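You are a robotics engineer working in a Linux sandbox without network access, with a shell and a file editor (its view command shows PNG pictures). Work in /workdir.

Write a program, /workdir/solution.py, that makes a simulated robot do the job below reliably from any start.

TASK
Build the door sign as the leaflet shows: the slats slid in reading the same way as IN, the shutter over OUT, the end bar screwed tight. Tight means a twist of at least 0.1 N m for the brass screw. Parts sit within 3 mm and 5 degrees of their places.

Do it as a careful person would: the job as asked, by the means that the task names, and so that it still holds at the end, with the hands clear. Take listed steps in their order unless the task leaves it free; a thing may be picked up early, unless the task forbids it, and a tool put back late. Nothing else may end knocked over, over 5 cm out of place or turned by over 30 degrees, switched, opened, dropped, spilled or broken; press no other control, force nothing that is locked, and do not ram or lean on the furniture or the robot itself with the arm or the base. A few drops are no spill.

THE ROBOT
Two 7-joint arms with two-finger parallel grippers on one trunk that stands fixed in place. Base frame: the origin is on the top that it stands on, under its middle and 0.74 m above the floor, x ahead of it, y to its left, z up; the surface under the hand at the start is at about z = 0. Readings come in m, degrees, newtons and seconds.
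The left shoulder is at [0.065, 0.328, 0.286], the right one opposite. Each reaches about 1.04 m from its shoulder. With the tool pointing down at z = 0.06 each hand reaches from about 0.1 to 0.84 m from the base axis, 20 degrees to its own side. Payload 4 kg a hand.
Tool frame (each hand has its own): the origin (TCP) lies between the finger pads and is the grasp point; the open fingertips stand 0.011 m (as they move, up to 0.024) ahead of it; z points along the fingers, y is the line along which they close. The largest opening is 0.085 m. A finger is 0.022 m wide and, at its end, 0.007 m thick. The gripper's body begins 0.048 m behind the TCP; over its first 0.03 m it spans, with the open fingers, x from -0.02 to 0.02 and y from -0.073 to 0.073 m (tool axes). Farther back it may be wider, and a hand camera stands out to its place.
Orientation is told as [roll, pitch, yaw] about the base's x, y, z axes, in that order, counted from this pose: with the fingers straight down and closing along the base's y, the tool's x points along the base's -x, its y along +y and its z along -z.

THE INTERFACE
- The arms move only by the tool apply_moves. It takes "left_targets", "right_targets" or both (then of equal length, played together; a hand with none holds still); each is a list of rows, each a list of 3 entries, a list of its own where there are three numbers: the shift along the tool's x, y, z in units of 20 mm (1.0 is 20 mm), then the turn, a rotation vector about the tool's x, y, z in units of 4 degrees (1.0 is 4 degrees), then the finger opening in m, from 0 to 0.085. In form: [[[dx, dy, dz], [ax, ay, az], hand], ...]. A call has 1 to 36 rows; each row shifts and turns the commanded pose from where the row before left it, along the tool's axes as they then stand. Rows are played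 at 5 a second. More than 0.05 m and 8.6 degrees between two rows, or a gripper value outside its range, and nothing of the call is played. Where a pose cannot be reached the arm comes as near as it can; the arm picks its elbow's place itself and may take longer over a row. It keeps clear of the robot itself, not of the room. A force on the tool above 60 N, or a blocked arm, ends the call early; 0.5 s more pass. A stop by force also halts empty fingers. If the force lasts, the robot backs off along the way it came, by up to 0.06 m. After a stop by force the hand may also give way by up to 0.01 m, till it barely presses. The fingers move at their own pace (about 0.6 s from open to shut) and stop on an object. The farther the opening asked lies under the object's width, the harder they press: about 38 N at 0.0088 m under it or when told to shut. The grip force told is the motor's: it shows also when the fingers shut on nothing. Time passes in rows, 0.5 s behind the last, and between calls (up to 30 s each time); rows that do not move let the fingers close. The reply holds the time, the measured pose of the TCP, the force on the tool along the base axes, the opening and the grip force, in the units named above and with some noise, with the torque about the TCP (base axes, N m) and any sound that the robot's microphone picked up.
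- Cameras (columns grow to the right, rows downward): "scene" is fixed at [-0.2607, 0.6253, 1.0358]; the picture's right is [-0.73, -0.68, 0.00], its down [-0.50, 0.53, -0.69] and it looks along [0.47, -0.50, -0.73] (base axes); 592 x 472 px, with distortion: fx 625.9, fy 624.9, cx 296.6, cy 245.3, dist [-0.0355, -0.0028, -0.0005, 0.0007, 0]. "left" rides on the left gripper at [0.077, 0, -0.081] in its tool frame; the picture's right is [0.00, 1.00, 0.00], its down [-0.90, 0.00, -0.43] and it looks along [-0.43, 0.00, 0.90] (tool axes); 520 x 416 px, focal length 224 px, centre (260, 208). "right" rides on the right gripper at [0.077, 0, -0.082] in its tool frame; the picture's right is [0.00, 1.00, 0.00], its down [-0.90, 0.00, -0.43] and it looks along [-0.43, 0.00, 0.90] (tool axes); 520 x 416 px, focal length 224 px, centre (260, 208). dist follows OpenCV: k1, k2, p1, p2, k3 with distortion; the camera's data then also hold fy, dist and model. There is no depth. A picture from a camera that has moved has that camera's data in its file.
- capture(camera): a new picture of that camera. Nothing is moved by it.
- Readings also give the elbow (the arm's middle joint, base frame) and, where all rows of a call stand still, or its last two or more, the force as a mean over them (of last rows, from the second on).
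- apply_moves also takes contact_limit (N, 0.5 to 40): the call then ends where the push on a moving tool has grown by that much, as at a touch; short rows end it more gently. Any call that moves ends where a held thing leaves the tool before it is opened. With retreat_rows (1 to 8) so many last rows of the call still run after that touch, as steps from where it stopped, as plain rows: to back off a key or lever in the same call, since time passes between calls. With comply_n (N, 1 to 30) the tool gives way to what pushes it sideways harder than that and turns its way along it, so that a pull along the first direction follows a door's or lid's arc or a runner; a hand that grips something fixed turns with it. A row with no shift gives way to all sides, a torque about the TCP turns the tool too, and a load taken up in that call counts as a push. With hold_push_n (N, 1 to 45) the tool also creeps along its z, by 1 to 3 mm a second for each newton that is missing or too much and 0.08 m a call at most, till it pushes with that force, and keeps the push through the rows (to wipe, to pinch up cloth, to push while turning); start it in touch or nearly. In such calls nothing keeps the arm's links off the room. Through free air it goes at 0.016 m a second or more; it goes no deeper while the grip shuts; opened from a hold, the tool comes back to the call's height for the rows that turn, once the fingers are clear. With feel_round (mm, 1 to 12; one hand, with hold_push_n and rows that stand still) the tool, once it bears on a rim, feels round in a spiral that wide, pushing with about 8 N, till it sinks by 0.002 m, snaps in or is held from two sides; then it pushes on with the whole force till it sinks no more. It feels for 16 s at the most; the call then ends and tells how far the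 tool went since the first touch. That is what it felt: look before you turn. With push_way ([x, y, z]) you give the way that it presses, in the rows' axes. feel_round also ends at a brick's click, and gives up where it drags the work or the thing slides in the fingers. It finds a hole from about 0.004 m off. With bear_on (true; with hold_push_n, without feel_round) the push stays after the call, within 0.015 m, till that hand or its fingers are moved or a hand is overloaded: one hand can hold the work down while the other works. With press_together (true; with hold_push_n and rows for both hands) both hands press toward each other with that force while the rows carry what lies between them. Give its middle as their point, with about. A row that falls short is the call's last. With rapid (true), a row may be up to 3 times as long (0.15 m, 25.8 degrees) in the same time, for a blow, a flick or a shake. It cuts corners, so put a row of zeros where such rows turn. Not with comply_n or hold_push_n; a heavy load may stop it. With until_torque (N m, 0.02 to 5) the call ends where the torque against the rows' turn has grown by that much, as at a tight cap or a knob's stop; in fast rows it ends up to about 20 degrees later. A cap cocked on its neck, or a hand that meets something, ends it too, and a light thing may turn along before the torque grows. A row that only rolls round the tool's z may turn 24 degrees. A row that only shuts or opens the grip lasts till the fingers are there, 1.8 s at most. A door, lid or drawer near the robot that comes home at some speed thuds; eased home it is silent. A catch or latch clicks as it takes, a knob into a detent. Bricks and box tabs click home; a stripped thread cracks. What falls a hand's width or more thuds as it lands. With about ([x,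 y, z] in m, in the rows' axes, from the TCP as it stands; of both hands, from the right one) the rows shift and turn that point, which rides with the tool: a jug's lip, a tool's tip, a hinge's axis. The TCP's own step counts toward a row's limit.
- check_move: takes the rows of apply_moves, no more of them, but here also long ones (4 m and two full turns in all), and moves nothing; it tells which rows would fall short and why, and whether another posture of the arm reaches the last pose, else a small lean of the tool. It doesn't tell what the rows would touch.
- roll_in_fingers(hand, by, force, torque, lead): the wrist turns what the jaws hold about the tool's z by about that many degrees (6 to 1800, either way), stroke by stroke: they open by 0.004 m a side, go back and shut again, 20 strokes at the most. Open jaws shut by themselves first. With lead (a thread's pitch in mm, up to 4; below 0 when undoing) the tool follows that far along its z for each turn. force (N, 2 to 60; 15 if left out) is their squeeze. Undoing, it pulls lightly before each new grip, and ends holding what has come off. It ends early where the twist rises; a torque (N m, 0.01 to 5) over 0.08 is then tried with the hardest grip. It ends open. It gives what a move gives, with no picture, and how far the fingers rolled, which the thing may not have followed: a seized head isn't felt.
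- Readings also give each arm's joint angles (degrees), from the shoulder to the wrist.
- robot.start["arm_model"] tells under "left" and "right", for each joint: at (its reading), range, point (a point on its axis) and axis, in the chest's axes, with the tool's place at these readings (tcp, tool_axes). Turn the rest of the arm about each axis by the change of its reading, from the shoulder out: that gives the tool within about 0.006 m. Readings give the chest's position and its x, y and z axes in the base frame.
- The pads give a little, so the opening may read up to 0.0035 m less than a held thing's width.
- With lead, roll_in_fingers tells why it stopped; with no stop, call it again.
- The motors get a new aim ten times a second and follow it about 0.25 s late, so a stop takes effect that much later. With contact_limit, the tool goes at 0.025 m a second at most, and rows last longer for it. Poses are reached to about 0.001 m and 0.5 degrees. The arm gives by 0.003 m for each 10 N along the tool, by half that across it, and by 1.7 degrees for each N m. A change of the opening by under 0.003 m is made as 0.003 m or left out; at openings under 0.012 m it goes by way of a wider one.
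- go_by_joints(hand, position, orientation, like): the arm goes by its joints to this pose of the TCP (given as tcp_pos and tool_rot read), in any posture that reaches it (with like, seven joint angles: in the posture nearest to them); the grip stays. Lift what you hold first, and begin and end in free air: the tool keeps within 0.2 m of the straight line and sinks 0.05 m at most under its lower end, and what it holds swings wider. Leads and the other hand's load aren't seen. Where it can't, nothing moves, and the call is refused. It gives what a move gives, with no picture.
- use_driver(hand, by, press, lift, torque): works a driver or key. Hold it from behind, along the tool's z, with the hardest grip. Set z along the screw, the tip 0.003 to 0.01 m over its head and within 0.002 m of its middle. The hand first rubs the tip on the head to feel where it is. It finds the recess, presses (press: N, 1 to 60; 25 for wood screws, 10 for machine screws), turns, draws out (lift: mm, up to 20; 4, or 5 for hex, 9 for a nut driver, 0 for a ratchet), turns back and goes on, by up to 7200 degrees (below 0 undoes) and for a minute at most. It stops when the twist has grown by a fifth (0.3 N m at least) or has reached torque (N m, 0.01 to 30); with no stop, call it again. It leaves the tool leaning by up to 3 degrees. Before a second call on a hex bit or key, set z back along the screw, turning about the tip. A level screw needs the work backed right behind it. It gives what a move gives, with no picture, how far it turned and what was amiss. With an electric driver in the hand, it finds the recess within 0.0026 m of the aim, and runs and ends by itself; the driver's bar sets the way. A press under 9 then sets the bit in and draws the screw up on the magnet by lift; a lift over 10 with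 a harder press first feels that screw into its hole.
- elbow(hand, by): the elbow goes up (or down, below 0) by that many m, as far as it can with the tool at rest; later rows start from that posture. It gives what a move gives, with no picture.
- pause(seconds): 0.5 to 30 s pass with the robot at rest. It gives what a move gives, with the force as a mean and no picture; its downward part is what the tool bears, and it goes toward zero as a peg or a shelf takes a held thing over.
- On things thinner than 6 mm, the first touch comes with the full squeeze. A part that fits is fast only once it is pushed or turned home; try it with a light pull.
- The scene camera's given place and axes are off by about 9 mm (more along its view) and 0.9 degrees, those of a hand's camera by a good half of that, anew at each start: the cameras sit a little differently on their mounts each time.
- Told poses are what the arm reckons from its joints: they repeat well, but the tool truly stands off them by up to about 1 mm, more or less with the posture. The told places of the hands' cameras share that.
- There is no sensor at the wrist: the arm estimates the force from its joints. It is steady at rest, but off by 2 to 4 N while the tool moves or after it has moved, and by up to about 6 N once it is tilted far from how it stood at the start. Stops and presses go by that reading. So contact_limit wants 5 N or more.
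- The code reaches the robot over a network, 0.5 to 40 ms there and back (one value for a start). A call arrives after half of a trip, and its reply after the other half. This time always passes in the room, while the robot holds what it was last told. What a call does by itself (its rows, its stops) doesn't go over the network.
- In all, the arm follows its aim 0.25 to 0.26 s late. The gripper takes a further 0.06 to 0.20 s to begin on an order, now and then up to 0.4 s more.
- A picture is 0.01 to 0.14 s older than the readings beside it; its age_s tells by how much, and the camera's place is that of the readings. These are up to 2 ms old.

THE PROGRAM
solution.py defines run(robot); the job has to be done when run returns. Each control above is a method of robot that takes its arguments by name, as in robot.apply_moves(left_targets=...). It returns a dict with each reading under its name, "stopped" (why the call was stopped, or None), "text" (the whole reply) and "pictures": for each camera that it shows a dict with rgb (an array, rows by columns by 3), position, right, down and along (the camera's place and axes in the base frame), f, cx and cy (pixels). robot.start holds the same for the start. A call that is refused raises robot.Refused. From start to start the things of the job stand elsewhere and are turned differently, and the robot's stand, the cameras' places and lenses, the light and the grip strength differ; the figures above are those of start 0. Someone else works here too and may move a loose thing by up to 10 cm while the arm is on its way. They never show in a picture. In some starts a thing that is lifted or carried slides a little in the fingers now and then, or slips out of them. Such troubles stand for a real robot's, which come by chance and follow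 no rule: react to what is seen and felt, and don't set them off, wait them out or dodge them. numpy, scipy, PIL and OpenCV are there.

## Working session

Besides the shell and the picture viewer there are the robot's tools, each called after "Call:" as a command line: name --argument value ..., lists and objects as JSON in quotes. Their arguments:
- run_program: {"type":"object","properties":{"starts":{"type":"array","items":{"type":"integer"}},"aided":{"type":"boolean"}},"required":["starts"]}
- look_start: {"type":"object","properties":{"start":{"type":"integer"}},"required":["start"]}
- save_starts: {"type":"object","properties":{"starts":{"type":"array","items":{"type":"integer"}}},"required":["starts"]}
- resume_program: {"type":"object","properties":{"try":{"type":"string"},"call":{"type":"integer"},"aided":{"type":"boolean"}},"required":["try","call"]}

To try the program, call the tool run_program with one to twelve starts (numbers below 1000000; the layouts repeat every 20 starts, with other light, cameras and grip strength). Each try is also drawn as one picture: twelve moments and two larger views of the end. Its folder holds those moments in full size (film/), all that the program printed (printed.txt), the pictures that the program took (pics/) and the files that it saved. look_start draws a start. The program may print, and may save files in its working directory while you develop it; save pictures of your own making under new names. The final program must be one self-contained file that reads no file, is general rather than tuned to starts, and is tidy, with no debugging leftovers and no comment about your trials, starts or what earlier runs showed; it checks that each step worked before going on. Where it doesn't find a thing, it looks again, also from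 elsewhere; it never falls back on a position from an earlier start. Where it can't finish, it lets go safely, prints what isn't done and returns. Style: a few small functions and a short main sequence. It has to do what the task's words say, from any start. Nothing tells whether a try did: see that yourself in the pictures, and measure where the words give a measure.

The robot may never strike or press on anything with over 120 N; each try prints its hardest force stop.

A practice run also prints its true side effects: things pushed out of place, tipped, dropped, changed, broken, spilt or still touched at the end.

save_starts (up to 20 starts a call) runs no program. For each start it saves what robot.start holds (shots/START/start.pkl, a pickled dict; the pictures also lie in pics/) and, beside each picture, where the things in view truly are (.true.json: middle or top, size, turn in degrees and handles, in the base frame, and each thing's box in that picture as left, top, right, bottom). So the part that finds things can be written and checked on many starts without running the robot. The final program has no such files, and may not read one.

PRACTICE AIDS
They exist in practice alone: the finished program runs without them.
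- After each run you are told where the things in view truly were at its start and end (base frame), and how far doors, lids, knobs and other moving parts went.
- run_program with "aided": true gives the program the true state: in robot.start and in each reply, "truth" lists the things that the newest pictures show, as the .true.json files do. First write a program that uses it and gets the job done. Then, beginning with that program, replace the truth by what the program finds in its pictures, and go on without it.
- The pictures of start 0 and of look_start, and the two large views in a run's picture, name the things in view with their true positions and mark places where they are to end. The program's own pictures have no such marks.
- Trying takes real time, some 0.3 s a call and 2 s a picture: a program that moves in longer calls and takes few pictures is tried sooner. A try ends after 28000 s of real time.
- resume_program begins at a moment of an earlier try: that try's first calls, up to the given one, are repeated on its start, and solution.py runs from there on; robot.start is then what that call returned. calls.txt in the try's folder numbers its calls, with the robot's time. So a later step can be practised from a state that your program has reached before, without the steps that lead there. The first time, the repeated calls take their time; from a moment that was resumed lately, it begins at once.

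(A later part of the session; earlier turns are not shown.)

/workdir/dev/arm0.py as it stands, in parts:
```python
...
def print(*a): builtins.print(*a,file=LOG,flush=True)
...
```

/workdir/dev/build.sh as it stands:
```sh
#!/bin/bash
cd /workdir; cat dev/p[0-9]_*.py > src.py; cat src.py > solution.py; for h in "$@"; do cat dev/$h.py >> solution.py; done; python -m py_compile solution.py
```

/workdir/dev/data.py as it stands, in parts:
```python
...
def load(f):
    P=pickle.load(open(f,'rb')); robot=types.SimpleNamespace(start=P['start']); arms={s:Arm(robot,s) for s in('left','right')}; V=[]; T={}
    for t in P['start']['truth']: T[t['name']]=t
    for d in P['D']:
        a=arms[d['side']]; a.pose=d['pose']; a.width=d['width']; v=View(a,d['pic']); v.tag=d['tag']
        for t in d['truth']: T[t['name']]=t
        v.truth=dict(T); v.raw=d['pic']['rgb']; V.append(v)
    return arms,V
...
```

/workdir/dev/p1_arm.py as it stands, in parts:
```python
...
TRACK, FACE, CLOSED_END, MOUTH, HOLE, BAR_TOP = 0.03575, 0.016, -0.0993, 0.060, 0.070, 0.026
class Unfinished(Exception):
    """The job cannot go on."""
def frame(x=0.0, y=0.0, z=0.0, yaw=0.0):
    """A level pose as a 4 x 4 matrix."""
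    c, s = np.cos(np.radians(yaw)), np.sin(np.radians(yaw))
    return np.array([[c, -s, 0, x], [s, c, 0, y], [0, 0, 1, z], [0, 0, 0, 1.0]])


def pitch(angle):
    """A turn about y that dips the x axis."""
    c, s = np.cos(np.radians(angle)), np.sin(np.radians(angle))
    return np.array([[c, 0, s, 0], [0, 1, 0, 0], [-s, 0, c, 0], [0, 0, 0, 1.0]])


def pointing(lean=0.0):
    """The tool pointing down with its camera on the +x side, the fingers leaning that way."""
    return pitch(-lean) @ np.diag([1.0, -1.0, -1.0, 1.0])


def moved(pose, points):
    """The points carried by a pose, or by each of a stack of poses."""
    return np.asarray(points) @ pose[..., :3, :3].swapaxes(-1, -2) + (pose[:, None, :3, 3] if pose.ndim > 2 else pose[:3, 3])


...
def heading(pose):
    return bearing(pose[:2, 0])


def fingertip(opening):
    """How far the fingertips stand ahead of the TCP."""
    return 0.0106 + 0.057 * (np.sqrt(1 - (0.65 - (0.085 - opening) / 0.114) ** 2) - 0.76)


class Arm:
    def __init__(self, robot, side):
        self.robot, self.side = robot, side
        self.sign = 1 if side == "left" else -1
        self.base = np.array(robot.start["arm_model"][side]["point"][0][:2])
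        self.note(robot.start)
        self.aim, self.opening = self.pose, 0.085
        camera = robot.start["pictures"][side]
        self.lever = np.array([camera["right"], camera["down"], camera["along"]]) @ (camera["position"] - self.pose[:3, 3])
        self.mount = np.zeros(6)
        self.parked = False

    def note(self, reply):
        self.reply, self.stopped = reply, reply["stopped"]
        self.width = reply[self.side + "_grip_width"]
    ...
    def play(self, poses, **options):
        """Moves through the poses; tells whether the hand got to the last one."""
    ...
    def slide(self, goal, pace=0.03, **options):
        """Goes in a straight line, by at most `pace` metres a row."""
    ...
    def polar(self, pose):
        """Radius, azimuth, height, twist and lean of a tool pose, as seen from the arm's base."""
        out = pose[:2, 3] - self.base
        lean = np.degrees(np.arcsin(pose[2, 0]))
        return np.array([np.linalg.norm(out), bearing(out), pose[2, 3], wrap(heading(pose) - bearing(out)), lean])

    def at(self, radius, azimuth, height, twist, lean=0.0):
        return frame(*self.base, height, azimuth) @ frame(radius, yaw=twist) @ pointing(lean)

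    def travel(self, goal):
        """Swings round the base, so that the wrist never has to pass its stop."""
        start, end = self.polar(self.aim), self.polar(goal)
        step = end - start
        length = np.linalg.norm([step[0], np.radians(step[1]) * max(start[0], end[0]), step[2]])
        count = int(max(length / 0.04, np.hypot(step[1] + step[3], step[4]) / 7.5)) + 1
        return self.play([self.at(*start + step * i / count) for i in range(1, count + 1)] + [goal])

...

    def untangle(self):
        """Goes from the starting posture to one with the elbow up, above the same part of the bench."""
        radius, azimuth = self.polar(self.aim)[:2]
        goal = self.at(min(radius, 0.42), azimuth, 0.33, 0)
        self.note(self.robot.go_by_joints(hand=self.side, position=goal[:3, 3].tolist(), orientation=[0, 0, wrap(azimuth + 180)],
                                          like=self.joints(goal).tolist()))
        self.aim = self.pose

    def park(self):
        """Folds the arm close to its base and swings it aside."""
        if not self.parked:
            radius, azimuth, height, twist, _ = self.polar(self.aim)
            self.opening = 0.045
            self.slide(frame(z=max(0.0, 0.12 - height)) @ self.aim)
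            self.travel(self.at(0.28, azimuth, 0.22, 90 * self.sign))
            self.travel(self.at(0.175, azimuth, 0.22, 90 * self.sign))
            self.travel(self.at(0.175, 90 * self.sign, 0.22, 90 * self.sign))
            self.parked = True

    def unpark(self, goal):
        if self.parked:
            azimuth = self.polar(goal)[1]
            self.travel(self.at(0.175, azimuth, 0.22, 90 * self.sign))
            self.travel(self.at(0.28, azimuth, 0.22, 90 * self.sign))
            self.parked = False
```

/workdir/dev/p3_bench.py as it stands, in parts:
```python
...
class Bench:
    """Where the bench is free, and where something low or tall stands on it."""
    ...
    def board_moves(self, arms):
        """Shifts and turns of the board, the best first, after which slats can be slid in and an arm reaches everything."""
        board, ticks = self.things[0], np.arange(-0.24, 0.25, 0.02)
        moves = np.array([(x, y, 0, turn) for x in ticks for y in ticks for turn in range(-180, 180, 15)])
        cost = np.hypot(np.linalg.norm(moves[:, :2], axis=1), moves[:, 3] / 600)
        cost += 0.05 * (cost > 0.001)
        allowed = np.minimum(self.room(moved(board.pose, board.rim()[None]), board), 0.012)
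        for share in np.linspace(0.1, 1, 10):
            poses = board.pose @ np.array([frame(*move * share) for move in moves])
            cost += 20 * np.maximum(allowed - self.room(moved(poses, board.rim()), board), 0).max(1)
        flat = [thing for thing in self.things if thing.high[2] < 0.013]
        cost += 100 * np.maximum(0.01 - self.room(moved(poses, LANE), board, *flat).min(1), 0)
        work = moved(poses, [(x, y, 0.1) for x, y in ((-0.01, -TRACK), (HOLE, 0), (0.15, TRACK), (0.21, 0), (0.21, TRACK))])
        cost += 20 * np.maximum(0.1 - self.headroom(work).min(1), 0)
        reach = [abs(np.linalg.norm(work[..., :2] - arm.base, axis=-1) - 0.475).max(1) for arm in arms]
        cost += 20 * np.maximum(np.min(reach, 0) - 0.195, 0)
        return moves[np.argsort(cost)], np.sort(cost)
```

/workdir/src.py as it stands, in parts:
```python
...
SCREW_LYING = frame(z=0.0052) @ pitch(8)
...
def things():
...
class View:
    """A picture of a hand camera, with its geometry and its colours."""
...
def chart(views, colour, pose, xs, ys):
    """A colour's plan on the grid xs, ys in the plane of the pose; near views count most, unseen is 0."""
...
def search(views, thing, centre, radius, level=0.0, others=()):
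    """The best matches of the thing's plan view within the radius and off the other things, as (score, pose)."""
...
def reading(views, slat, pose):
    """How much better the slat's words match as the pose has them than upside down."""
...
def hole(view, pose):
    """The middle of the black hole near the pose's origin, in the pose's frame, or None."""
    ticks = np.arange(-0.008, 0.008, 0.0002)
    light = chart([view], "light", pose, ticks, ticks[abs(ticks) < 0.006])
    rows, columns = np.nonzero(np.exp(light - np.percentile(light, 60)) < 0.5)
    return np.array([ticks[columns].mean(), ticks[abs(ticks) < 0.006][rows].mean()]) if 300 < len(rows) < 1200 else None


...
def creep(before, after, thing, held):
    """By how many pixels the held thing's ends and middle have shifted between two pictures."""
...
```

View /workdir/pics/d1.png

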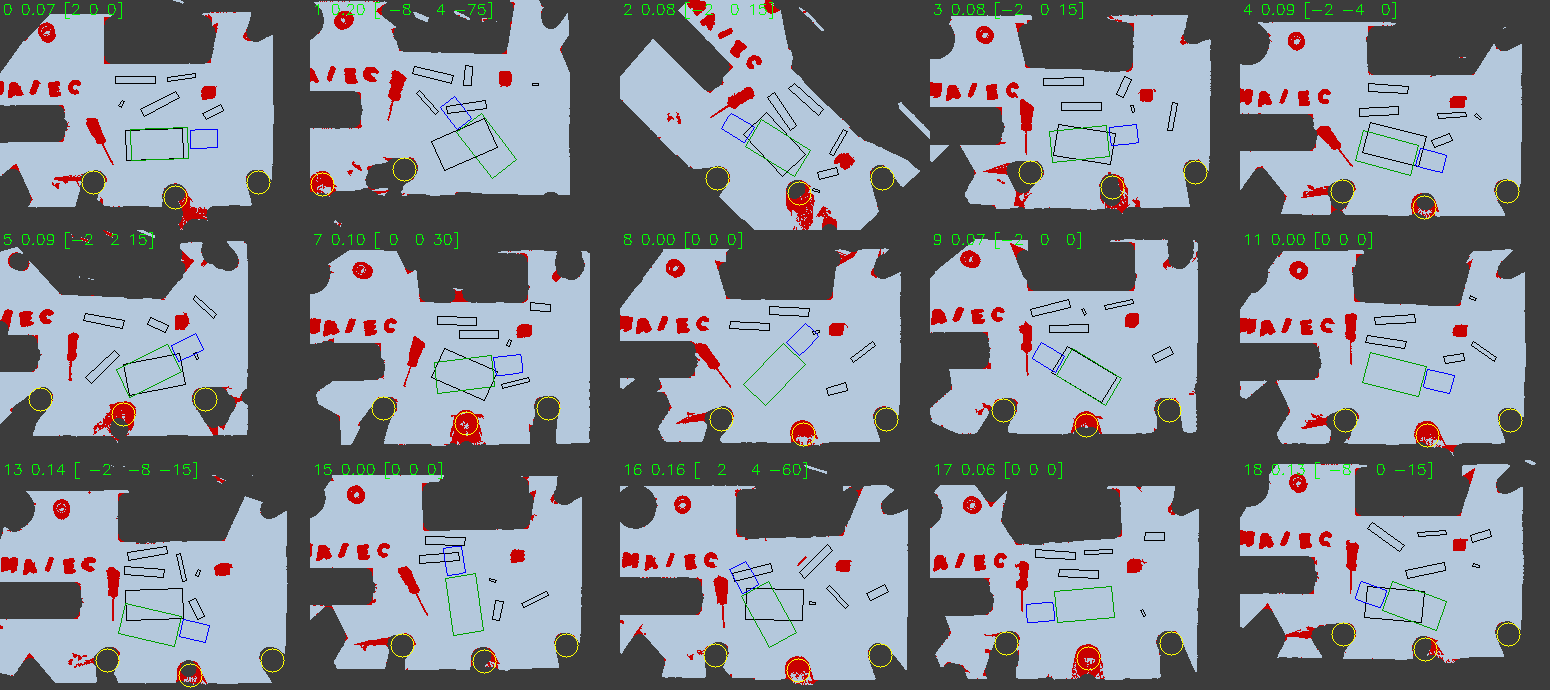

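```bash
cd /workdir; sed -i 's/np.min(reach, 0) - 0.195/np.min(reach, 0) - 0.213/' dev/p3_bench.py
cat > dev/p4_hands.py <<'E'


class Hands:
    """Finding, picking up, carrying and putting down the things of the job."""

    CARRY, HOVER, SURVEY = 0.045, 0.11, 0.33

    def __init__(self, robot):
        self.robot, self.things = robot, things()
        self.board = self.things[0]
        self.arms = [Arm(robot, "left"), Arm(robot, "right")]
        self.bench = None

    def look(self, arm):
        return View(arm, self.robot.capture(camera=arm.side)["pictures"][arm.side])

    def reach(self, arm, goal):
        """Takes the empty hand to the goal, the other arm out of the way."""
        for other in self.arms:
            if other is not arm:
                other.park()
        arm.unpark(goal)
        arm.rise(0.1)
        return arm.travel(goal)

    def easiest(self, poses, thing=None):
        """The arm and the tool pose that are least awkward."""
        options = [(self.bench.effort(arm, pose, thing or self.board) + arm.parked, arm, pose) for arm in self.arms for pose in poses]
        return min(options, key=lambda option: option[0])[1:]

    def locate(self, views, thing, centre, radius, least=0.3):
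        """Updates the thing's pose from the pictures; tells whether it was there."""
        level = 0.0 if thing.pose is None else thing.pose[2, 3]
        others = [other for other in self.things if other is not thing and other.pose is not None and not level]
        fits = []
        for score, rough in search(views, thing, centre, radius, level, others)[:2]:
            for turned in (rough, rough @ frame(0.022, yaw=180)) if thing.name == "screw" else (rough,):
                pose, share = refine(views, thing.solids, turned)
                fits.append((score * share, pose))
        quality, pose = max(fits, key=lambda fit: fit[0])
        if quality < least:
            return False
        if thing.text:
            pose = pose @ frame(yaw=180 * (reading(views, thing, pose) < 0))
        elif thing.colour == "grey" and thing.pose is not None:
            pose = pose @ frame(yaw=180 * (pose[:2, 0] @ thing.pose[:2, 0] < 0))
        thing.pose = pose
        return True

    def confirm(self, view, thing):
        """Refines the thing's pose where it still lies about as expected."""
        pose, share = refine([view], thing.solids, thing.pose)
        if share > 0.55:
            middle = hole(view, pose @ frame(z=thing.top)) if thing.name == "end bar" else None
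            thing.pose = pose if middle is None else pose @ frame(middle[0])
        return share > 0.55

    def look_round(self, arm, radius, azimuth, height):
        views = []
        for twist in (0, 60, 120):
            arm.travel(arm.at(radius, azimuth, height, twist * arm.sign))
            views.append(self.look(arm))
        return views

    def survey(self):
        """Finds the board and the parts, and maps the bench."""
        for arm in self.arms:
            arm.untangle()
        views = [view for arm in self.arms for view in self.look_round(arm, *arm.polar(arm.aim)[:2], self.SURVEY)]
        spare = [(arm, azimuth * arm.sign) for azimuth in (-55, -10) for arm in self.arms]
        while not self.locate(views, self.board, np.array([0.3, 0.0]), 0.85, 0.15):
            if not spare:
                raise Unfinished("the board is not to be found")
            arm, azimuth = spare.pop(0)
            self.reach(arm, arm.at(0.3, azimuth, self.SURVEY, 0))
            views += self.look_round(arm, 0.3, azimuth, self.SURVEY)
        self.bench = Bench(views, self.things, self.arms)
        for arm in self.arms:
            arm.park()
        self.arms = [arm for arm in self.arms if arm.polar(self.board.pose)[0] < 0.85]
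        views = [view for view in views if view.arm in self.arms] + [view for arm in self.arms for view in self.calibrate(arm)]
        for thing in self.things[1:]:
            if not self.locate(views, thing, self.board.pose[:2, 3], 0.55, 0.1):
                self.find(thing)
        self.bench = Bench(views, self.things, self.arms)

    def calibrate(self, arm):
        """Learns how the camera sits on the hand from views of the board."""
        for _ in range(3):
            radius, azimuth = arm.polar(self.board.pose)[:2]
            radius, views, arm.opening = np.clip(radius, 0.28, 0.64), [], 0.085
            twists = [t for t in range(-120, 121, 20) if self.bench.effort(arm, arm.at(radius, azimuth, 0.1, t), self.board) < 1] or [0]
            for height, twist in ((0.26, twists[0]), (0.1, twists[0]), (0.08, twists[len(twists) // 2]), (0.1, twists[-1]), (0.2, twists[-1])):
                self.reach(arm, arm.at(radius, azimuth, height, twist))
                views.append(self.look(arm))
            if self.locate(views[-1:], self.board, self.board.pose[:2, 3], 0.15, 0.05):
                pose, share = refine(views, self.board.solids, self.board.pose, calibrate=True)
                if share > 0.65:
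                    self.board.pose = pose
                    return views
                arm.mount = np.zeros(6)
        raise Unfinished("the " + arm.side + " camera does not agree with the board")

    def find(self, thing):
        """Searches the bench from several places, beginning where the thing was last."""
        last = (self.board if thing.pose is None else thing).pose[:2, 3]
        spots = sorted((last + (x, y) for x in np.arange(-0.4, 0.5, 0.2) for y in np.arange(-0.4, 0.5, 0.2)), key=lambda s: np.linalg.norm(s - last))
        for spot in spots:
            poses = [frame(*spot, 0.2, yaw) @ pointing() for yaw in range(0, 360, 45)]
            arm, pose = self.easiest(poses, thing)
            if self.bench.effort(arm, pose, thing) < 2:
                arm.opening = 0.085
                self.reach(arm, pose)
                views = self.look_round(arm, *arm.polar(pose)[:3])
                if thing.pose is not None:
                    thing.pose = frame(*last, 0, heading(thing.pose))
                if self.locate(views, thing, spot, 0.25, 0.25):
                    return
        raise Unfinished("the " + thing.name + " is not to be found")

    def pick(self, arm, thing, grip):
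        """Takes hold of the thing; False if it has moved or was missed, with its pose brought up to date."""
        expected, arm.opening = thing.pose, 0.06
        self.reach(arm, frame(z=0.085) @ expected @ grip)
        view = self.look(arm)
        if not self.locate([view], thing, expected[:2, 3], 0.13):
            self.find(thing)
            return False
        if np.linalg.norm((thing.pose - expected)[:2, 3]) > 0.015 or thing.pose[:2, 0] @ expected[:2, 0] < 0.96:
            return False
        self.confirm(view, thing)
        arm.opening = thing.width + 0.014
        arm.slide(frame(z=0.028) @ thing.pose @ grip)
        if self.confirm(self.look(arm), thing) and arm.slide(thing.pose @ grip, 0.005, contact_limit=8):
            arm.grip(0.0)
            if abs(arm.width - thing.width + 0.0005) < 0.0025:
                arm.reference = self.look(arm)
                if self.confirm(arm.reference, thing):
                    along = (np.linalg.inv(thing.pose @ grip) @ arm.pose)[:3, 3] @ grip[0, :3]
                    level = frame(*arm.pose[:2, 3], thing.pose[2, 3], heading(arm.pose) - heading(grip)) @ frame(-grip[0, 3] - along)
                    arm.load, arm.held = thing, np.linalg.inv(arm.pose) @ level
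                    return True
            arm.grip(thing.width + 0.014)
        arm.rise(0.1)
        return False

    def carry(self, arm, goal):
        """Takes the load over the goal, the tool upright; False if it was dropped on the way."""
        radius, azimuth, height, twist, _ = arm.polar(arm.tool_for(goal))
        over = arm.at(np.clip(radius, 0.25, 0.71), azimuth, max(height + 0.025, self.CARRY + 0.027), twist)
        if arm.slide(frame(z=self.CARRY) @ arm.aim, 0.012):
            arm.travel(over)
        return not self.dropped(arm)

    def dropped(self, arm):
        thing = arm.load
        if arm.width > thing.width - 0.003 and "left the tool" not in str(arm.stopped):
            return False
        thing.pose = frame(*arm.pose[:2, 3], 0, heading(thing.pose))
        arm.rise(0.1)
        arm.load = None
        self.find(thing)
        return True

    def steady(self, arm, view):
        """Whether the load sits in the fingers as it did when it was gripped."""
        shifts = creep(arm.reference, view, arm.load, arm.held)
        return abs(shifts[:, 0][shifts[:, 1] > 0.6]).max(initial=0) < 1.1 and (shifts[:, 1] > 0.6).any()

    def lower(self, arm, spot):
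        """Sets the load down at the spot that it hangs over."""
        arm.travel(frame(z=0.03) @ arm.tool_for(spot))
        arm.slide(frame(z=0.0005) @ arm.tool_for(spot), 0.005, contact_limit=8)
        arm.load.pose = spot
        arm.release()
        arm.rise(0.1)

    def put_aside(self, arm):
        grip = np.linalg.inv(arm.held)
        spot = min(self.bench.spots(arm.load)[:300], key=lambda spot: max(self.bench.effort(arm, spot @ grip, arm.load), 0.5))
        if self.carry(arm, spot):
            self.lower(arm, spot)

    def plan(self, thing, pose, grips, goals):
        """The least awkward way to take the thing from the pose to one of the goals: effort, arm, grip, goal."""
        options = [(np.inf, None, None, None)]
        for arm in self.arms:
            for grip in grips:
                effort = self.bench.effort(arm, pose @ grip, thing) + 0.2 * arm.parked
                for index, goal in enumerate(goals if effort < np.inf else ()):
                    options.append((effort + self.bench.effort(arm, goal @ grip, thing), arm, grip, index))
        return min(options, key=lambda option: option[0])

    def detour(self, thing, goals):
        """A plan to lay the thing where it can be taken to a goal with ease."""
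        best = (np.inf, None, None, None)
        for spot in self.bench.spots(thing)[:800]:
            onward = self.plan(thing, spot, thing.grips, goals)[0]
            if onward < min(best[0], 1):
                effort, arm, grip, _ = self.plan(thing, thing.pose, thing.upright_grips, [spot])
                if effort + onward < best[0] - 0.3:
                    best = (effort + onward, arm, grip, spot)
            if best[0] < 0.6:
                break
        return best

    def fetch(self, thing, places):
        """Brings the thing over one of the places, given in the board's frame; returns the arm and that place."""
        for _ in range(12):
            goals = [self.board.pose @ place for place in places]
            effort, arm, grip, index = self.plan(thing, thing.pose, thing.grips, goals)
            detour = self.detour(thing, goals) if effort > 1.8 else (np.inf,)
            if detour[0] + 1 < effort:
                _, arm, grip, spot = detour
                if self.pick(arm, thing, grip) and self.carry(arm, spot):
                    self.lower(arm, spot)
            elif arm is None:
                break
            elif self.pick(arm, thing, grip) and self.carry(arm, goals[index]):
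                view = self.look(arm)
                if self.steady(arm, view) and self.confirm(view, self.board):
                    return arm, places[index]
                self.put_aside(arm)
                self.inspect(HOLE, 0)
        raise Unfinished("the " + thing.name + " could not be brought to the board")

    def inspect(self, x, y):
        """Looks straight down on a point of the board and brings the board's pose up to date."""
        for _ in range(3):
            before = self.board.pose
            arm, pose = self.easiest([before @ frame(x, y, 0.125, yaw) @ frame(-0.077) @ pointing() for yaw in (180, 135, 225, 90, 270, 45, 315, 0)])
            arm.opening = 0.085
            self.reach(arm, pose)
            view = self.look(arm)
            if not self.follow(view):
                self.find(self.board)
            if np.linalg.norm(moved(before, [x, y, 0]) - moved(self.board.pose, [x, y, 0])) < 0.02:
                return view
        raise Unfinished("the board keeps moving")

    def follow(self, view):
        """Follows the board where it has been pushed along or turned a little."""
        starts = [frame(shift) for shift in np.arange(0, -0.04, -0.006)] + [frame(HOLE, yaw=turn) @ frame(-HOLE) for turn in (-4, -8, -12, -16)]
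        pose, share = max((refine([view], self.board.solids, self.board.pose @ start) for start in starts), key=lambda fit: fit[1])
        if share > 0.55:
            self.board.pose = pose
        return share > 0.55

    def feel(self, x, y, highest):
        """The height of what lies at a point of the board, felt with the shut fingers."""
        arm, pose = self.easiest([self.board.pose @ frame(x, y, fingertip(0), yaw) @ pointing() for yaw in (90, -90)])
        arm.opening = 0.0
        self.reach(arm, frame(z=0.06) @ pose)
        arm.slide(frame(z=highest + 0.003) @ pose, 0.015)
        arm.slide(frame(z=BAR_TOP - 0.004) @ pose, 0.002, contact_limit=6)
        height = arm.pose[2, 3] - fingertip(0)
        arm.rise(0.07)
        return height
E
cat > dev/p5_job.py <<'E'


def clear_lane(hands):
    """Drags the board by its inner rails where there is no room or reach to slide the slats in."""
    board = hands.board
    for _ in range(6):
        moves, costs = hands.bench.board_moves(hands.arms)
        if any(cost < costs[0] + 0.06 and abs(move).max() < 1e-6 for move, cost in zip(moves, costs)):
            return
        for move in moves[:100]:
            path = [board.pose @ frame(*move * share) for share in np.linspace(0, 1, int(max(np.hypot(*move[:2]) / 0.01, abs(move[3]) / 3)) + 2)]
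            options = [(max(hands.bench.effort(arm, pose @ grip, board) for pose in path), arm, grip) for arm in hands.arms for grip in board.grips]
            effort, arm, grip = min(options, key=lambda option: option[0])
            if effort < 2:
                break
        else:
            return
        if hands.pick(arm, board, grip):
            arm.play([arm.tool_for(pose) for pose in path[1:] + path[-1:]])
            board.pose = frame(*(arm.pose @ arm.held)[:2, 3], 0, heading(arm.pose @ arm.held))
            arm.release()
            hands.inspect(0, 0)
            if np.linalg.norm((board.pose - path[-1])[:2, 3]) < 0.008:
                return


def start_in_track(hands, slat, track, lift):
    """Sets the slat's nose under the rails and lets go; False if it did not go in."""
    half, board = slat.high[0], hands.board
    depth = min(0.03, half / 2)
    arm, place = hands.fetch(slat, [frame(MOUTH + 0.006 + half, track, FACE + lift, yaw) for yaw in ((0,) if slat.text else (0, 180))])
    mouth = arm.tool_for(board.pose @ place)
    arm.slide(frame(z=0.004) @ mouth, 0.01)
    arm.slide(mouth, 0.002)
    nose = [-half * place[0, 0], 0, 0]
    sag = moved(board.pose @ place, nose) - moved(arm.pose @ arm.held, nose)
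    arm.slide(frame(*sag) @ arm.tool_for(board.pose @ frame(-0.006 - depth) @ place), 0.004)
    if hands.dropped(arm):
        return False
    view = hands.look(arm)
    if hands.follow(view) and hands.steady(arm, view):
        x, y, _ = moved(np.linalg.inv(board.pose) @ arm.pose @ arm.held, nose)
        if x < MOUTH - 0.6 * depth and abs(y - track) < 0.003:
            slat.pose = board.pose @ frame(x + half, track, FACE, heading(place))
            arm.release()
            arm.rise(0.06)
            return True
    arm.slide(frame(*board.pose[:2, 0] * (depth + 0.01)) @ arm.aim, 0.004)
    hands.put_aside(arm)
    hands.inspect(HOLE, 0)
    return False


def push_home(hands, slat, track, rear):
    """Pushes the slat's rear end with the shut fingers until it lies against the closed end."""
    home = CLOSED_END + 2 * slat.high[0]
    ends = [frame(x, track, FACE + 0.0035 + fingertip(0)) for x in (rear + 0.019, home + 0.009)]
    options = [[hands.board.pose @ end @ frame(yaw=yaw) @ pointing() for end in ends] for yaw in (0, 180)]
    _, arm, (start, end) = min(((max(hands.bench.effort(arm, pose, slat) for pose in poses) + arm.parked, arm, poses)
                                for arm in hands.arms for poses in options), key=lambda option: option[0])
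    arm.opening = 0.0
    hands.reach(arm, frame(z=0.03) @ start)
    arm.slide(start, 0.005, contact_limit=8)
    arm.slide(end, 0.007)
    arm.slide(frame(*hands.board.pose[:2, 0] * 0.005) @ arm.aim)
    view = hands.inspect(home, track)
    xs = np.arange(home - 0.006, home + 0.16, 0.0005)
    seen = chart([view], slat.colour, hands.board.pose @ frame(0, track, FACE + slat.top), xs, np.arange(-0.007, 0.0071, 0.001)).mean(0)
    return xs[(seen < 0.5).argmax()] - home


def slide_in(hands, slat, track):
    for lift in (0.0008, 0.0015, 0.0002, 0.001, 0.002):
        if start_in_track(hands, slat, track, lift):
            slat.fitted, rear = True, moved(np.linalg.inv(hands.board.pose), slat.pose[:3, 3])[0] + slat.high[0]
            for _ in range(3):
                if abs(push_home(hands, slat, track, rear)) < 0.002:
                    slat.pose = None
                    return
            break
    raise Unfinished("the " + slat.name + " is not slid home")


def set_bar(hands, bar):
    for _ in range(4):
        arm, place = hands.fetch(bar, [frame(HOLE, 0, FACE - 0.0003, yaw) for yaw in (90, -90)])
        goal = arm.tool_for(hands.board.pose @ place)
        arm.slide(frame(z=0.008) @ goal, 0.01)
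        error = (goal - frame(z=-0.008) @ arm.pose)[:3, 3]
        arm.slide(frame(*error[:2] * 0.7) @ goal, 0.002, contact_limit=6)
        if hands.dropped(arm):
            continue
        arm.release()
        top = hands.feel(HOLE, 0, 0.034)
        if abs(top - BAR_TOP) < 0.0015:
            bar.fitted, bar.pose = True, None
            return
        bar.pose = hands.board.pose @ frame(HOLE, 0, top - bar.top, heading(place))
    raise Unfinished("the end bar is not in its pocket")


def stand_screw(hands, screw):
    """Drops the screw into the bar's hole, feeling for it before letting go."""
    upright = pitch(90) @ np.linalg.inv(SCREW_LYING)
    offsets = [(0, 0), (1.5, 0), (-1.5, 0), (0, 1.5), (0, -1.5), (3, 0), (-3, 0), (1.5, 1.5), (-1.5, -1.5), (1.5, -1.5), (-1.5, 1.5)]
    for _ in range(5):
        arm, place = hands.fetch(screw, [frame(HOLE, 0, BAR_TOP + 0.024, yaw) @ upright for yaw in range(0, 360, 30)])
        rim = arm.tool_for(hands.board.pose @ place)
        arm.travel(frame(z=0.015) @ rim)
        for offset in offsets:
            aim = frame(*moved(frame(yaw=heading(rim)), [*offset, 0]) / 1000) @ rim
            arm.slide(frame(z=0.003) @ aim, 0.004)
            arm.slide(frame(z=-0.0085) @ aim, 0.002, contact_limit=6)
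            entered = arm.pose[2, 3] < rim[2, 3] - 0.005
            if entered or arm.width < screw.width - 0.003:
                break
            arm.slide(frame(z=0.004) @ arm.aim)
        if hands.dropped(arm):
            continue
        if not (entered and hands.steady(arm, hands.look(arm))):
            arm.slide(frame(z=0.012) @ arm.aim, 0.004)
            hands.put_aside(arm)
            continue
        arm.release()
        arm.rise(0.1)
        view = hands.inspect(HOLE, 0)
        ticks = np.arange(-0.003, 0.0031, 0.0005)
        if hole(view, hands.board.pose @ frame(HOLE, 0, BAR_TOP, 90)) is None and hands.feel(HOLE, 0, 0.04) > 0.029:
            screw.fitted, screw.pose = True, None
            return
        screw.pose = hands.board.pose @ frame(HOLE)
        hands.find(screw)
    raise Unfinished("the screw is not in its hole")


def tighten(hands):
    pass


def run(robot):
    hands = Hands(robot)
    _, name, hours, bar, shutter, screw = hands.things
    steps = [("find the parts", hands.survey),
             ("make room at the board's mouth", lambda: clear_lane(hands)),
             ("slide in the name slat", lambda: slide_in(hands, name, TRACK)),
             ("slide in the hours slat", lambda: slide_in(hands, hours, 0.0)),
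             ("slide the shutter over OUT", lambda: slide_in(hands, shutter, -TRACK)),
             ("set the end bar", lambda: set_bar(hands, bar)),
             ("put in the screw", lambda: stand_screw(hands, screw)),
             ("tighten the screw", lambda: tighten(hands))]
    try:
        while steps:
            steps[0][1]()
            steps.pop(0)
    except (Unfinished, robot.Refused) as reason:
        print(f"Stopped: {reason}. Not done:", ", ".join(what for what, _ in steps))
    for arm in hands.arms:
        if arm.load:
            hands.put_aside(arm)
        arm.park()
E
python - <<'E'
s=open('dev/p1_arm.py').read()
s=s.replace('''        self.parked = False

    def note''','''        self.parked = False
        self.load = self.held = self.reference = None

    def note''')
s=s.replace('''    def untangle(self):''','''    def release(self):
        self.grip(self.load.width + 0.011)
        self.load = None

    def tool_for(self, pose):
        """Where the tool has to be for its load to be at the pose."""
        return pose @ np.linalg.inv(self.held)

    def rise(self, height):
        if self.aim[2, 3] < height - 0.005:
            self.slide(frame(z=height - self.aim[2, 3]) @ self.aim, 0.02)

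    def untangle(self):''')
s=s.replace('''            radius, azimuth, height, twist, _ = self.polar(self.aim)
            self.opening = 0.045
            self.slide(frame(z=max(0.0, 0.12 - height)) @ self.aim)
''','''            azimuth = self.polar(self.aim)[1]
            self.rise(0.12)
''')
open('dev/p1_arm.py','w').write(s)
s=open('dev/p4_hands.py').read()
s=s.replace('''        arm.unpark(goal)
        arm.rise(0.1)
        return arm.travel(goal)''','''        arm.unpark(goal)
        arm.rise(min(goal[2, 3], 0.1))
        arm.opening = opening
        return arm.travel(goal)''').replace("def reach(self, arm, goal):","def reach(self, arm, goal, opening=0.085):")
s=s.replace("radius, views, arm.opening = np.clip(radius, 0.28, 0.64), [], 0.085","radius, views = np.clip(radius, 0.28, 0.64), []")
s=s.replace("                arm.opening = 0.085\n","").replace("            arm.opening = 0.085\n","")
s=s.replace('''        expected, arm.opening = thing.pose, 0.06
        self.reach(arm, frame(z=0.085) @ expected @ grip)''','''        expected = thing.pose
        self.reach(arm, frame(z=0.085) @ expected @ grip, 0.06)''')
s=s.replace('''        arm.opening = 0.0
        self.reach(arm, frame(z=0.06) @ pose)''','''        self.reach(arm, frame(z=0.06) @ pose, 0.0)''')
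open('dev/p4_hands.py','w').write(s)
s=open('dev/p5_job.py').read()
s=s.replace('''    arm.opening = 0.0
    hands.reach(arm, frame(z=0.03) @ start)''','''    hands.reach(arm, frame(z=0.03) @ start, 0.0)''')
open('dev/p5_job.py','w').write(s)
E
cat > dev/log.py <<'E'


import builtins, pickle, time, traceback
_L = open('log.txt', 'w'); _T = {}; _N = [0]; _D = [0]; _V = []; _H = []; _NOW = [0]
_NAMES = {'board': 'door sign board', 'screw': 'brass screw'}
def log(*a): builtins.print('%4d %4.0f' % (_N[0], _NOW[0]), ' ' * _D[0], *a, file=_L, flush=True)
def _p(p): return '(%.1f,%.1f,%.1f,%.1f)' % (*p[:3, 3] * 1e3, heading(p))
def _s(x):
    if isinstance(x, (Thing,)): return x.name
    if isinstance(x, Arm): return x.side[0].upper()
    if isinstance(x, View): return 'v%d' % x.n
    if isinstance(x, Hands): return ''
    if isinstance(x, np.ndarray): return _p(x) if x.shape == (4, 4) else str(np.round(x, 3).tolist())
    if isinstance(x, (float, np.floating)): return '%.4g' % x
    if isinstance(x, (list, tuple)): return '[' + ','.join(map(_s, x)) + ']' if len(x) < 5 else '[%d]' % len(x)
    return str(x)
def _true(th):
    t = _T.get(_NAMES.get(th.name, th.name))
    if t: return frame(*t['centre'], t['yaw'] + (90 if th.name == 'end bar' else 0))
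def _err(th):
    T = _true(th)
    if T is None or th.pose is None: return '' if th.pose is None else _p(th.pose)
    d = np.linalg.inv(th.pose @ frame(.011 * (th.name == 'screw'))) @ T
    return _p(th.pose) + ' true' + _p(d)
def _wrap(owner, name, enter=True, extra=None):
    f = getattr(owner, name) if owner else globals()[name]
    def g(*a, **k):
        head = name + ' ' + ' '.join(_s(x) for x in a)
        if enter: log(head)
        _D[0] += 1
        try: r = f(*a, **k)
        finally: _D[0] -= 1
        if r is not None or extra: log(name if enter else head, '->', _s(r), extra(*a) if extra else '')
        return r
    setattr(owner, name, g) if owner else globals().__setitem__(name, g)
def _inboard():
    B = _true(_H[0].board)
    return '' if B is None else ' '.join(th.name[:2] + _p(np.linalg.inv(frame(*B[:2, 3], 0, heading(B))) @ _true(th)) for th in _H[0].things[1:] if _true(th) is not None and np.linalg.norm((_true(th) - B)[:2, 3]) < .17)
def _heldtrue(h, arm, v):
    T = _true(arm.load); P = arm.pose @ arm.held
    return str(np.round(creep(arm.reference, v, arm.load, arm.held), 2).tolist()) + ('' if T is None else ' true' + _p(np.linalg.inv(P) @ T) + ' tilt %s' % _T[_NAMES.get(arm.load.name, arm.load.name)].get('tilt'))
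for _n in ('survey', 'find', 'pick', 'carry', 'lower', 'put_aside', 'fetch', 'feel'): _wrap(Hands, _n)
_wrap(Hands, 'inspect', False, lambda *a: _inboard())
_wrap(Hands, 'calibrate', True, lambda h, a: _s(a.mount * 1e3) + _err(h.board))
_wrap(Hands, 'locate', False, lambda h, v, th, *a: _err(th))
_wrap(Hands, 'confirm', False, lambda h, v, th: 's%.2f ' % _SH[-1] + _err(th))
_wrap(Hands, 'follow', False, lambda h, v: 's%.2f ' % max(_SH[-11:]) + _err(h.board))
_wrap(Hands, 'steady', False, _heldtrue)
_wrap(Hands, 'detour', False)
for _n in ('clear_lane', 'start_in_track', 'push_home', 'set_bar', 'stand_screw', 'tighten'): _wrap(None, _n)
_SH = []; _refine = refine
def refine(*a, **k):
    r = _refine(*a, **k); _SH.append(r[1]); return r
_look = Hands.look
def _look2(h, arm):
    v = _look(h, arm); v.n = _N[0]
    _V.append(dict(n=v.n, side=arm.side, pose=arm.pose, width=arm.width, mount=arm.mount, lever=arm.lever, held=arm.held, load=arm.load and arm.load.name, truth=dict(_T), poses={t.name: t.pose for t in h.things}))
    pickle.dump(_V, open('views.pkl', 'wb')); return v
Hands.look = _look2
_init = Hands.__init__
def _init2(h, robot): _init(h, robot); _H.append(h)
Hands.__init__ = _init2
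_play = Arm.play
def _play2(arm, poses, **k):
    r = _play(arm, poses, **k)
    if not r: log('!', arm.side[0], 'wanted', _p(poses[-1]), 'at', _p(arm.pose), 'w%.1f' % (arm.width * 1e3), arm.stopped, np.round(arm.reply[arm.side + '_joint angles']).astype(int).tolist() if not arm.stopped else '')
    return r
Arm.play = _play2
class _Robot:
    def __init__(self, robot): self.r, self.start, self.Refused = robot, robot.start, robot.Refused
    def __getattr__(self, name):
        def call(**k):
            r = getattr(self.r, name)(**k); _N[0] += 1; _NOW[0] = r.get('time', _NOW[0])
            for t in r.get('truth') or (): _T[t['name']] = t
            if name == 'roll_in_fingers': log('roll', k, r['stopped'], r.get('fingers rolled'), [l for l in r['text'].split('\n') if 'roll' in l or 'sound' in l][:3])
            return r
        return call
_run = run
def run(robot):
    for t in robot.start.get('truth') or (): _T[t['name']] = t
    try: _run(_Robot(robot))
    except Exception: log(traceback.format_exc()); raise
    log('END', _inboard())
E
dev/build.sh log; grep -n "left the tool" runs/*/log.txt | head -3; python -c "
import pickle
print([t for t in pickle.load(open('runs/018_start0/data.pkl','rb'))['start']['truth'] if 'screw' in t['name']])"
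```

```text
runs/013_start0/log.txt:59:# r [334.2 -71.1  32.4] err [-0.5 -0.3  6.9] [0.  0.  0.1] F [0.7, -0.3, 0.4] M [0.02, -0.08, 0.15] w 0.0 30.2 q [-24  71 -54 109   9  39 107] t 147.7 stopped in row 1 (right hand): the held thing left the tool; the comma []
runs/016_start0/log.txt:7: r [213.3  14.9  53.9] err [0.8 0.4 2. ] [ 0.1 -0.2  0.2] F [-1.2, 0.5, 0.6] M [-0.03, -0.17, 0.12] w 0.0 27.9 q [ 48  36 -26 118  29  32  46] t 313.9 stopped in row 3 (right hand): the held thing left the tool; the comma []
[{'name': 'brass screw', 'centre': [0.382, 0.208, 0.004], 'size': [0.011, 0.011, 0.026], 'yaw': 147.0, 'tilt': 82, 'foot_top_z': [-0.003, 0.011]}, {'name': 'screw holder', 'centre': [0.418, -0.135, 0.009], 'size': [0.04, 0.04, 0.017], 'yaw': -90.0, 'tilt': 0, 'foot_top_z': [0.0, 0.017]}, {'name': 'cross screwdriver', 'centre': [0.218, 0.29, 0.015], 'size': [0.204, 0.034, 0.031], 'yaw': -156.0, 'tilt': 0, 'foot_top_z': [0.0, 0.031], 'handles': [[0.27, 0.313, 0.015]]}]
```

Call:
run_program --starts '[0,8,11,15]' --aided true

```text
start 0: the program ran to its end; ended at 504 s after 308 calls; force stops 0; side effects: none; picture: runs/020_start0/film.png
truly, at the start (base frame, m): door sign board middle [0.21, 0.083, 0.012], turned -88.0 degrees; name slat middle [0.468, 0.16, 0.006], turned -90.0 degrees; hours slat middle [0.373, 0.062, 0.006], turned 118.0 degrees; shutter middle [0.34, -0.152, 0.011], turned 117.0 degrees; end bar middle [0.478, -0.025, 0.008], turned 7.0 degrees; brass screw middle [0.382, 0.208, 0.004], turned 147.0 degrees; screw holder middle [0.418, -0.135, 0.009], turned -90.0 degrees; leaflet middle [0.632, 0.07, 0.133], turned -90.0 degrees; cross screwdriver middle [0.218, 0.29, 0.015], turned -156.0 degrees; letter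 c middle [0.441, 0.401, 0.008], turned -104.0 degrees; mug middle [0.65, -0.31, 0.048], turned 130.0 degrees; letter e middle [0.433, 0.48, 0.008], turned -84.0 degrees; letter i middle [0.441, 0.56, 0.008], turned -110.0 degrees
truly, at the end (base frame, m): door sign board middle [0.198, 0.121, 0.012], turned -85.0 degrees; name slat middle [0.355, 0.035, 0.006], turned -62.0 degrees; hours slat middle [0.382, 0.068, 0.006], turned 119.0 degrees; shutter middle [0.34, -0.152, 0.011], turned 117.0 degrees; end bar middle [0.478, -0.025, 0.008], turned 7.0 degrees; cross screwdriver middle [0.218, 0.29, 0.015], turned -156.0 degrees; name board middle [0.298, 0.68, 0.013], turned -90.0 degrees; letter e middle [0.433, 0.48, 0.008], turned -84.0 degrees; letter i middle [0.441, 0.56, 0.008], turned -110.0 degrees; letter a middle [0.433, 0.64, 0.008], turned -80.0 degrees
Stopped: the name slat could not be brought to the board. Not done: slide in the name slat, slide in the hours slat, slide the shutter over OUT, set the end bar, put in the screw, tighten the screw

start 8: the program ran to its end; ended at 410 s after 251 calls; force stops 0; side effects: none; picture: runs/020_start8/film.png
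truly, at the start (base frame, m): door sign board middle [0.237, 0.114, 0.012], turned -44.0 degrees; name slat middle [0.489, 0.055, 0.006], turned 87.0 degrees; hours slat middle [0.431, 0.213, 0.006], turned -93.0 degrees; shutter middle [0.178, -0.135, 0.011], turned 107.0 degrees; end bar middle [0.327, -0.24, 0.008], turned -143.0 degrees; brass screw middle [0.404, -0.043, 0.004], turned -77.0 degrees; leaflet middle [0.635, 0.096, 0.133], turned -90.0 degrees; letter c middle [0.441, 0.401, 0.008], turned -104.0 degrees; screw holder middle [0.418, -0.135, 0.009], turned -90.0 degrees; cross screwdriver middle [0.268, 0.346, 0.015], turned -145.0 degrees; letter e middle [0.433, 0.48, 0.008], turned -84.0 degrees; letter i middle [0.441, 0.56, 0.008], turned -110.0 degrees; insulating tape middle [0.66, 0.51, 0.01], turned 90.0 degrees; mug middle [0.65, -0.31, 0.048], turned 130.0 degrees
truly, at the end (base frame, m): door sign board middle [0.191, 0.15, 0.012], turned -39.0 degrees; name slat middle [0.428, 0.094, 0.006], turned -59.0 degrees; hours slat middle [0.439, 0.219, 0.006], turned -85.0 degrees; shutter middle [0.178, -0.135, 0.011], turned 107.0 degrees; end bar middle [0.327, -0.24, 0.008], turned -143.0 degrees; brass screw middle [0.404, -0.043, 0.004], turned -77.0 degrees; cross screwdriver middle [0.268, 0.346, 0.015], turned -145.0 degrees; letter e middle [0.433, 0.48, 0.008], turned -84.0 degrees; letter c middle [0.441, 0.401, 0.008], turned -104.0 degrees
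Stopped: the name slat could not be brought to the board. Not done: slide in the name slat, slide in the hours slat, slide the shutter over OUT, set the end bar, put in the screw, tighten the screw

start 11: the program ran to its end; ended at 262 s after 141 calls; force stops 0; side effects: none; picture: runs/020_start11/film.png
truly, at the start (base frame, m): door sign board middle [0.243, 0.131, 0.012], turned -104.0 degrees; name slat middle [0.462, 0.129, 0.006], turned -86.0 degrees; hours slat middle [0.373, 0.165, 0.006], turned -99.0 degrees; shutter middle [0.307, -0.108, 0.011], turned -82.0 degrees; end bar middle [0.335, -0.227, 0.008], turned 145.0 degrees; brass screw middle [0.543, -0.194, 0.004], turned 66.0 degrees; cross screwdriver middle [0.381, 0.303, 0.015], turned 178.0 degrees; screw holder middle [0.418, -0.135, 0.009], turned -90.0 degrees; letter c middle [0.441, 0.401, 0.008], turned -104.0 degrees; leaflet middle [0.623, 0.075, 0.133], turned -92.0 degrees; letter e middle [0.433, 0.48, 0.008], turned -84.0 degrees; letter i middle [0.441, 0.56, 0.008], turned -110.0 degrees; mug middle [0.65, -0.31, 0.048], turned 130.0 degrees; insulating tape middle [0.66, 0.51, 0.01], turned 90.0 degrees
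truly, at the end (base frame, m): door sign board middle [0.248, 0.13, 0.012], turned -87.0 degrees; name slat middle [0.458, 0.133, 0.006], turned 16.0 degrees; hours slat middle [0.364, 0.165, 0.006], turned -100.0 degrees; shutter middle [0.307, -0.108, 0.011], turned -82.0 degrees; end bar middle [0.335, -0.227, 0.008], turned 145.0 degrees; brass screw middle [0.543, -0.194, 0.004], turned 66.0 degrees; name board middle [0.298, 0.68, 0.013], turned -90.0 degrees; letter e middle [0.433, 0.48, 0.008], turned -84.0 degrees; cross screwdriver middle [0.381, 0.303, 0.015], turned 178.0 degrees
Stopped: the name slat could not be brought to the board. Not done: slide in the name slat, slide in the hours slat, slide the shutter over OUT, set the end bar, put in the screw, tighten the screw

start 15: the program ran to its end; ended at 338 s after 168 calls; force stops 0; side effects: none; picture: runs/020_start15/film.png
truly, at the start (base frame, m): door sign board middle [0.224, 0.078, 0.012], turned 8.0 degrees; name slat middle [0.478, 0.155, 0.006], turned -92.0 degrees; hours slat middle [0.41, 0.179, 0.006], turned -85.0 degrees; shutter middle [0.2, -0.055, 0.011], turned 170.0 degrees; end bar middle [0.245, -0.205, 0.008], turned 25.0 degrees; brass screw middle [0.317, -0.045, 0.004], turned 71.0 degrees; letter c middle [0.441, 0.401, 0.008], turned -104.0 degrees; leaflet middle [0.621, 0.033, 0.133], turned -89.0 degrees; screw holder middle [0.418, -0.135, 0.009], turned -90.0 degrees; letter e middle [0.433, 0.48, 0.008], turned -84.0 degrees; cross screwdriver middle [0.271, 0.269, 0.015], turned -155.0 degrees; insulating tape middle [0.66, 0.51, 0.01], turned 90.0 degrees; letter i middle [0.441, 0.56, 0.008], turned -110.0 degrees; mug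 middle [0.65, -0.31, 0.048], turned 130.0 degrees; letter a middle [0.433, 0.64, 0.008], turned -80.0 degrees
truly, at the end (base frame, m): door sign board middle [0.224, 0.079, 0.012], turned 8.0 degrees; name slat middle [0.198, 0.112, 0.022], turned 8.0 degrees; hours slat middle [0.41, 0.179, 0.006], turned -85.0 degrees; shutter middle [0.2, -0.055, 0.011], turned 170.0 degrees; end bar middle [0.245, -0.205, 0.008], turned 25.0 degrees; name board middle [0.298, 0.68, 0.013], turned -90.0 degrees; cross screwdriver middle [0.271, 0.269, 0.015], turned -155.0 degrees
Stopped: the name slat is not slid home. Not done: slide in the name slat, slide in the hours slat, slide the shutter over OUT, set the end bar, put in the screw, tighten the screw
```

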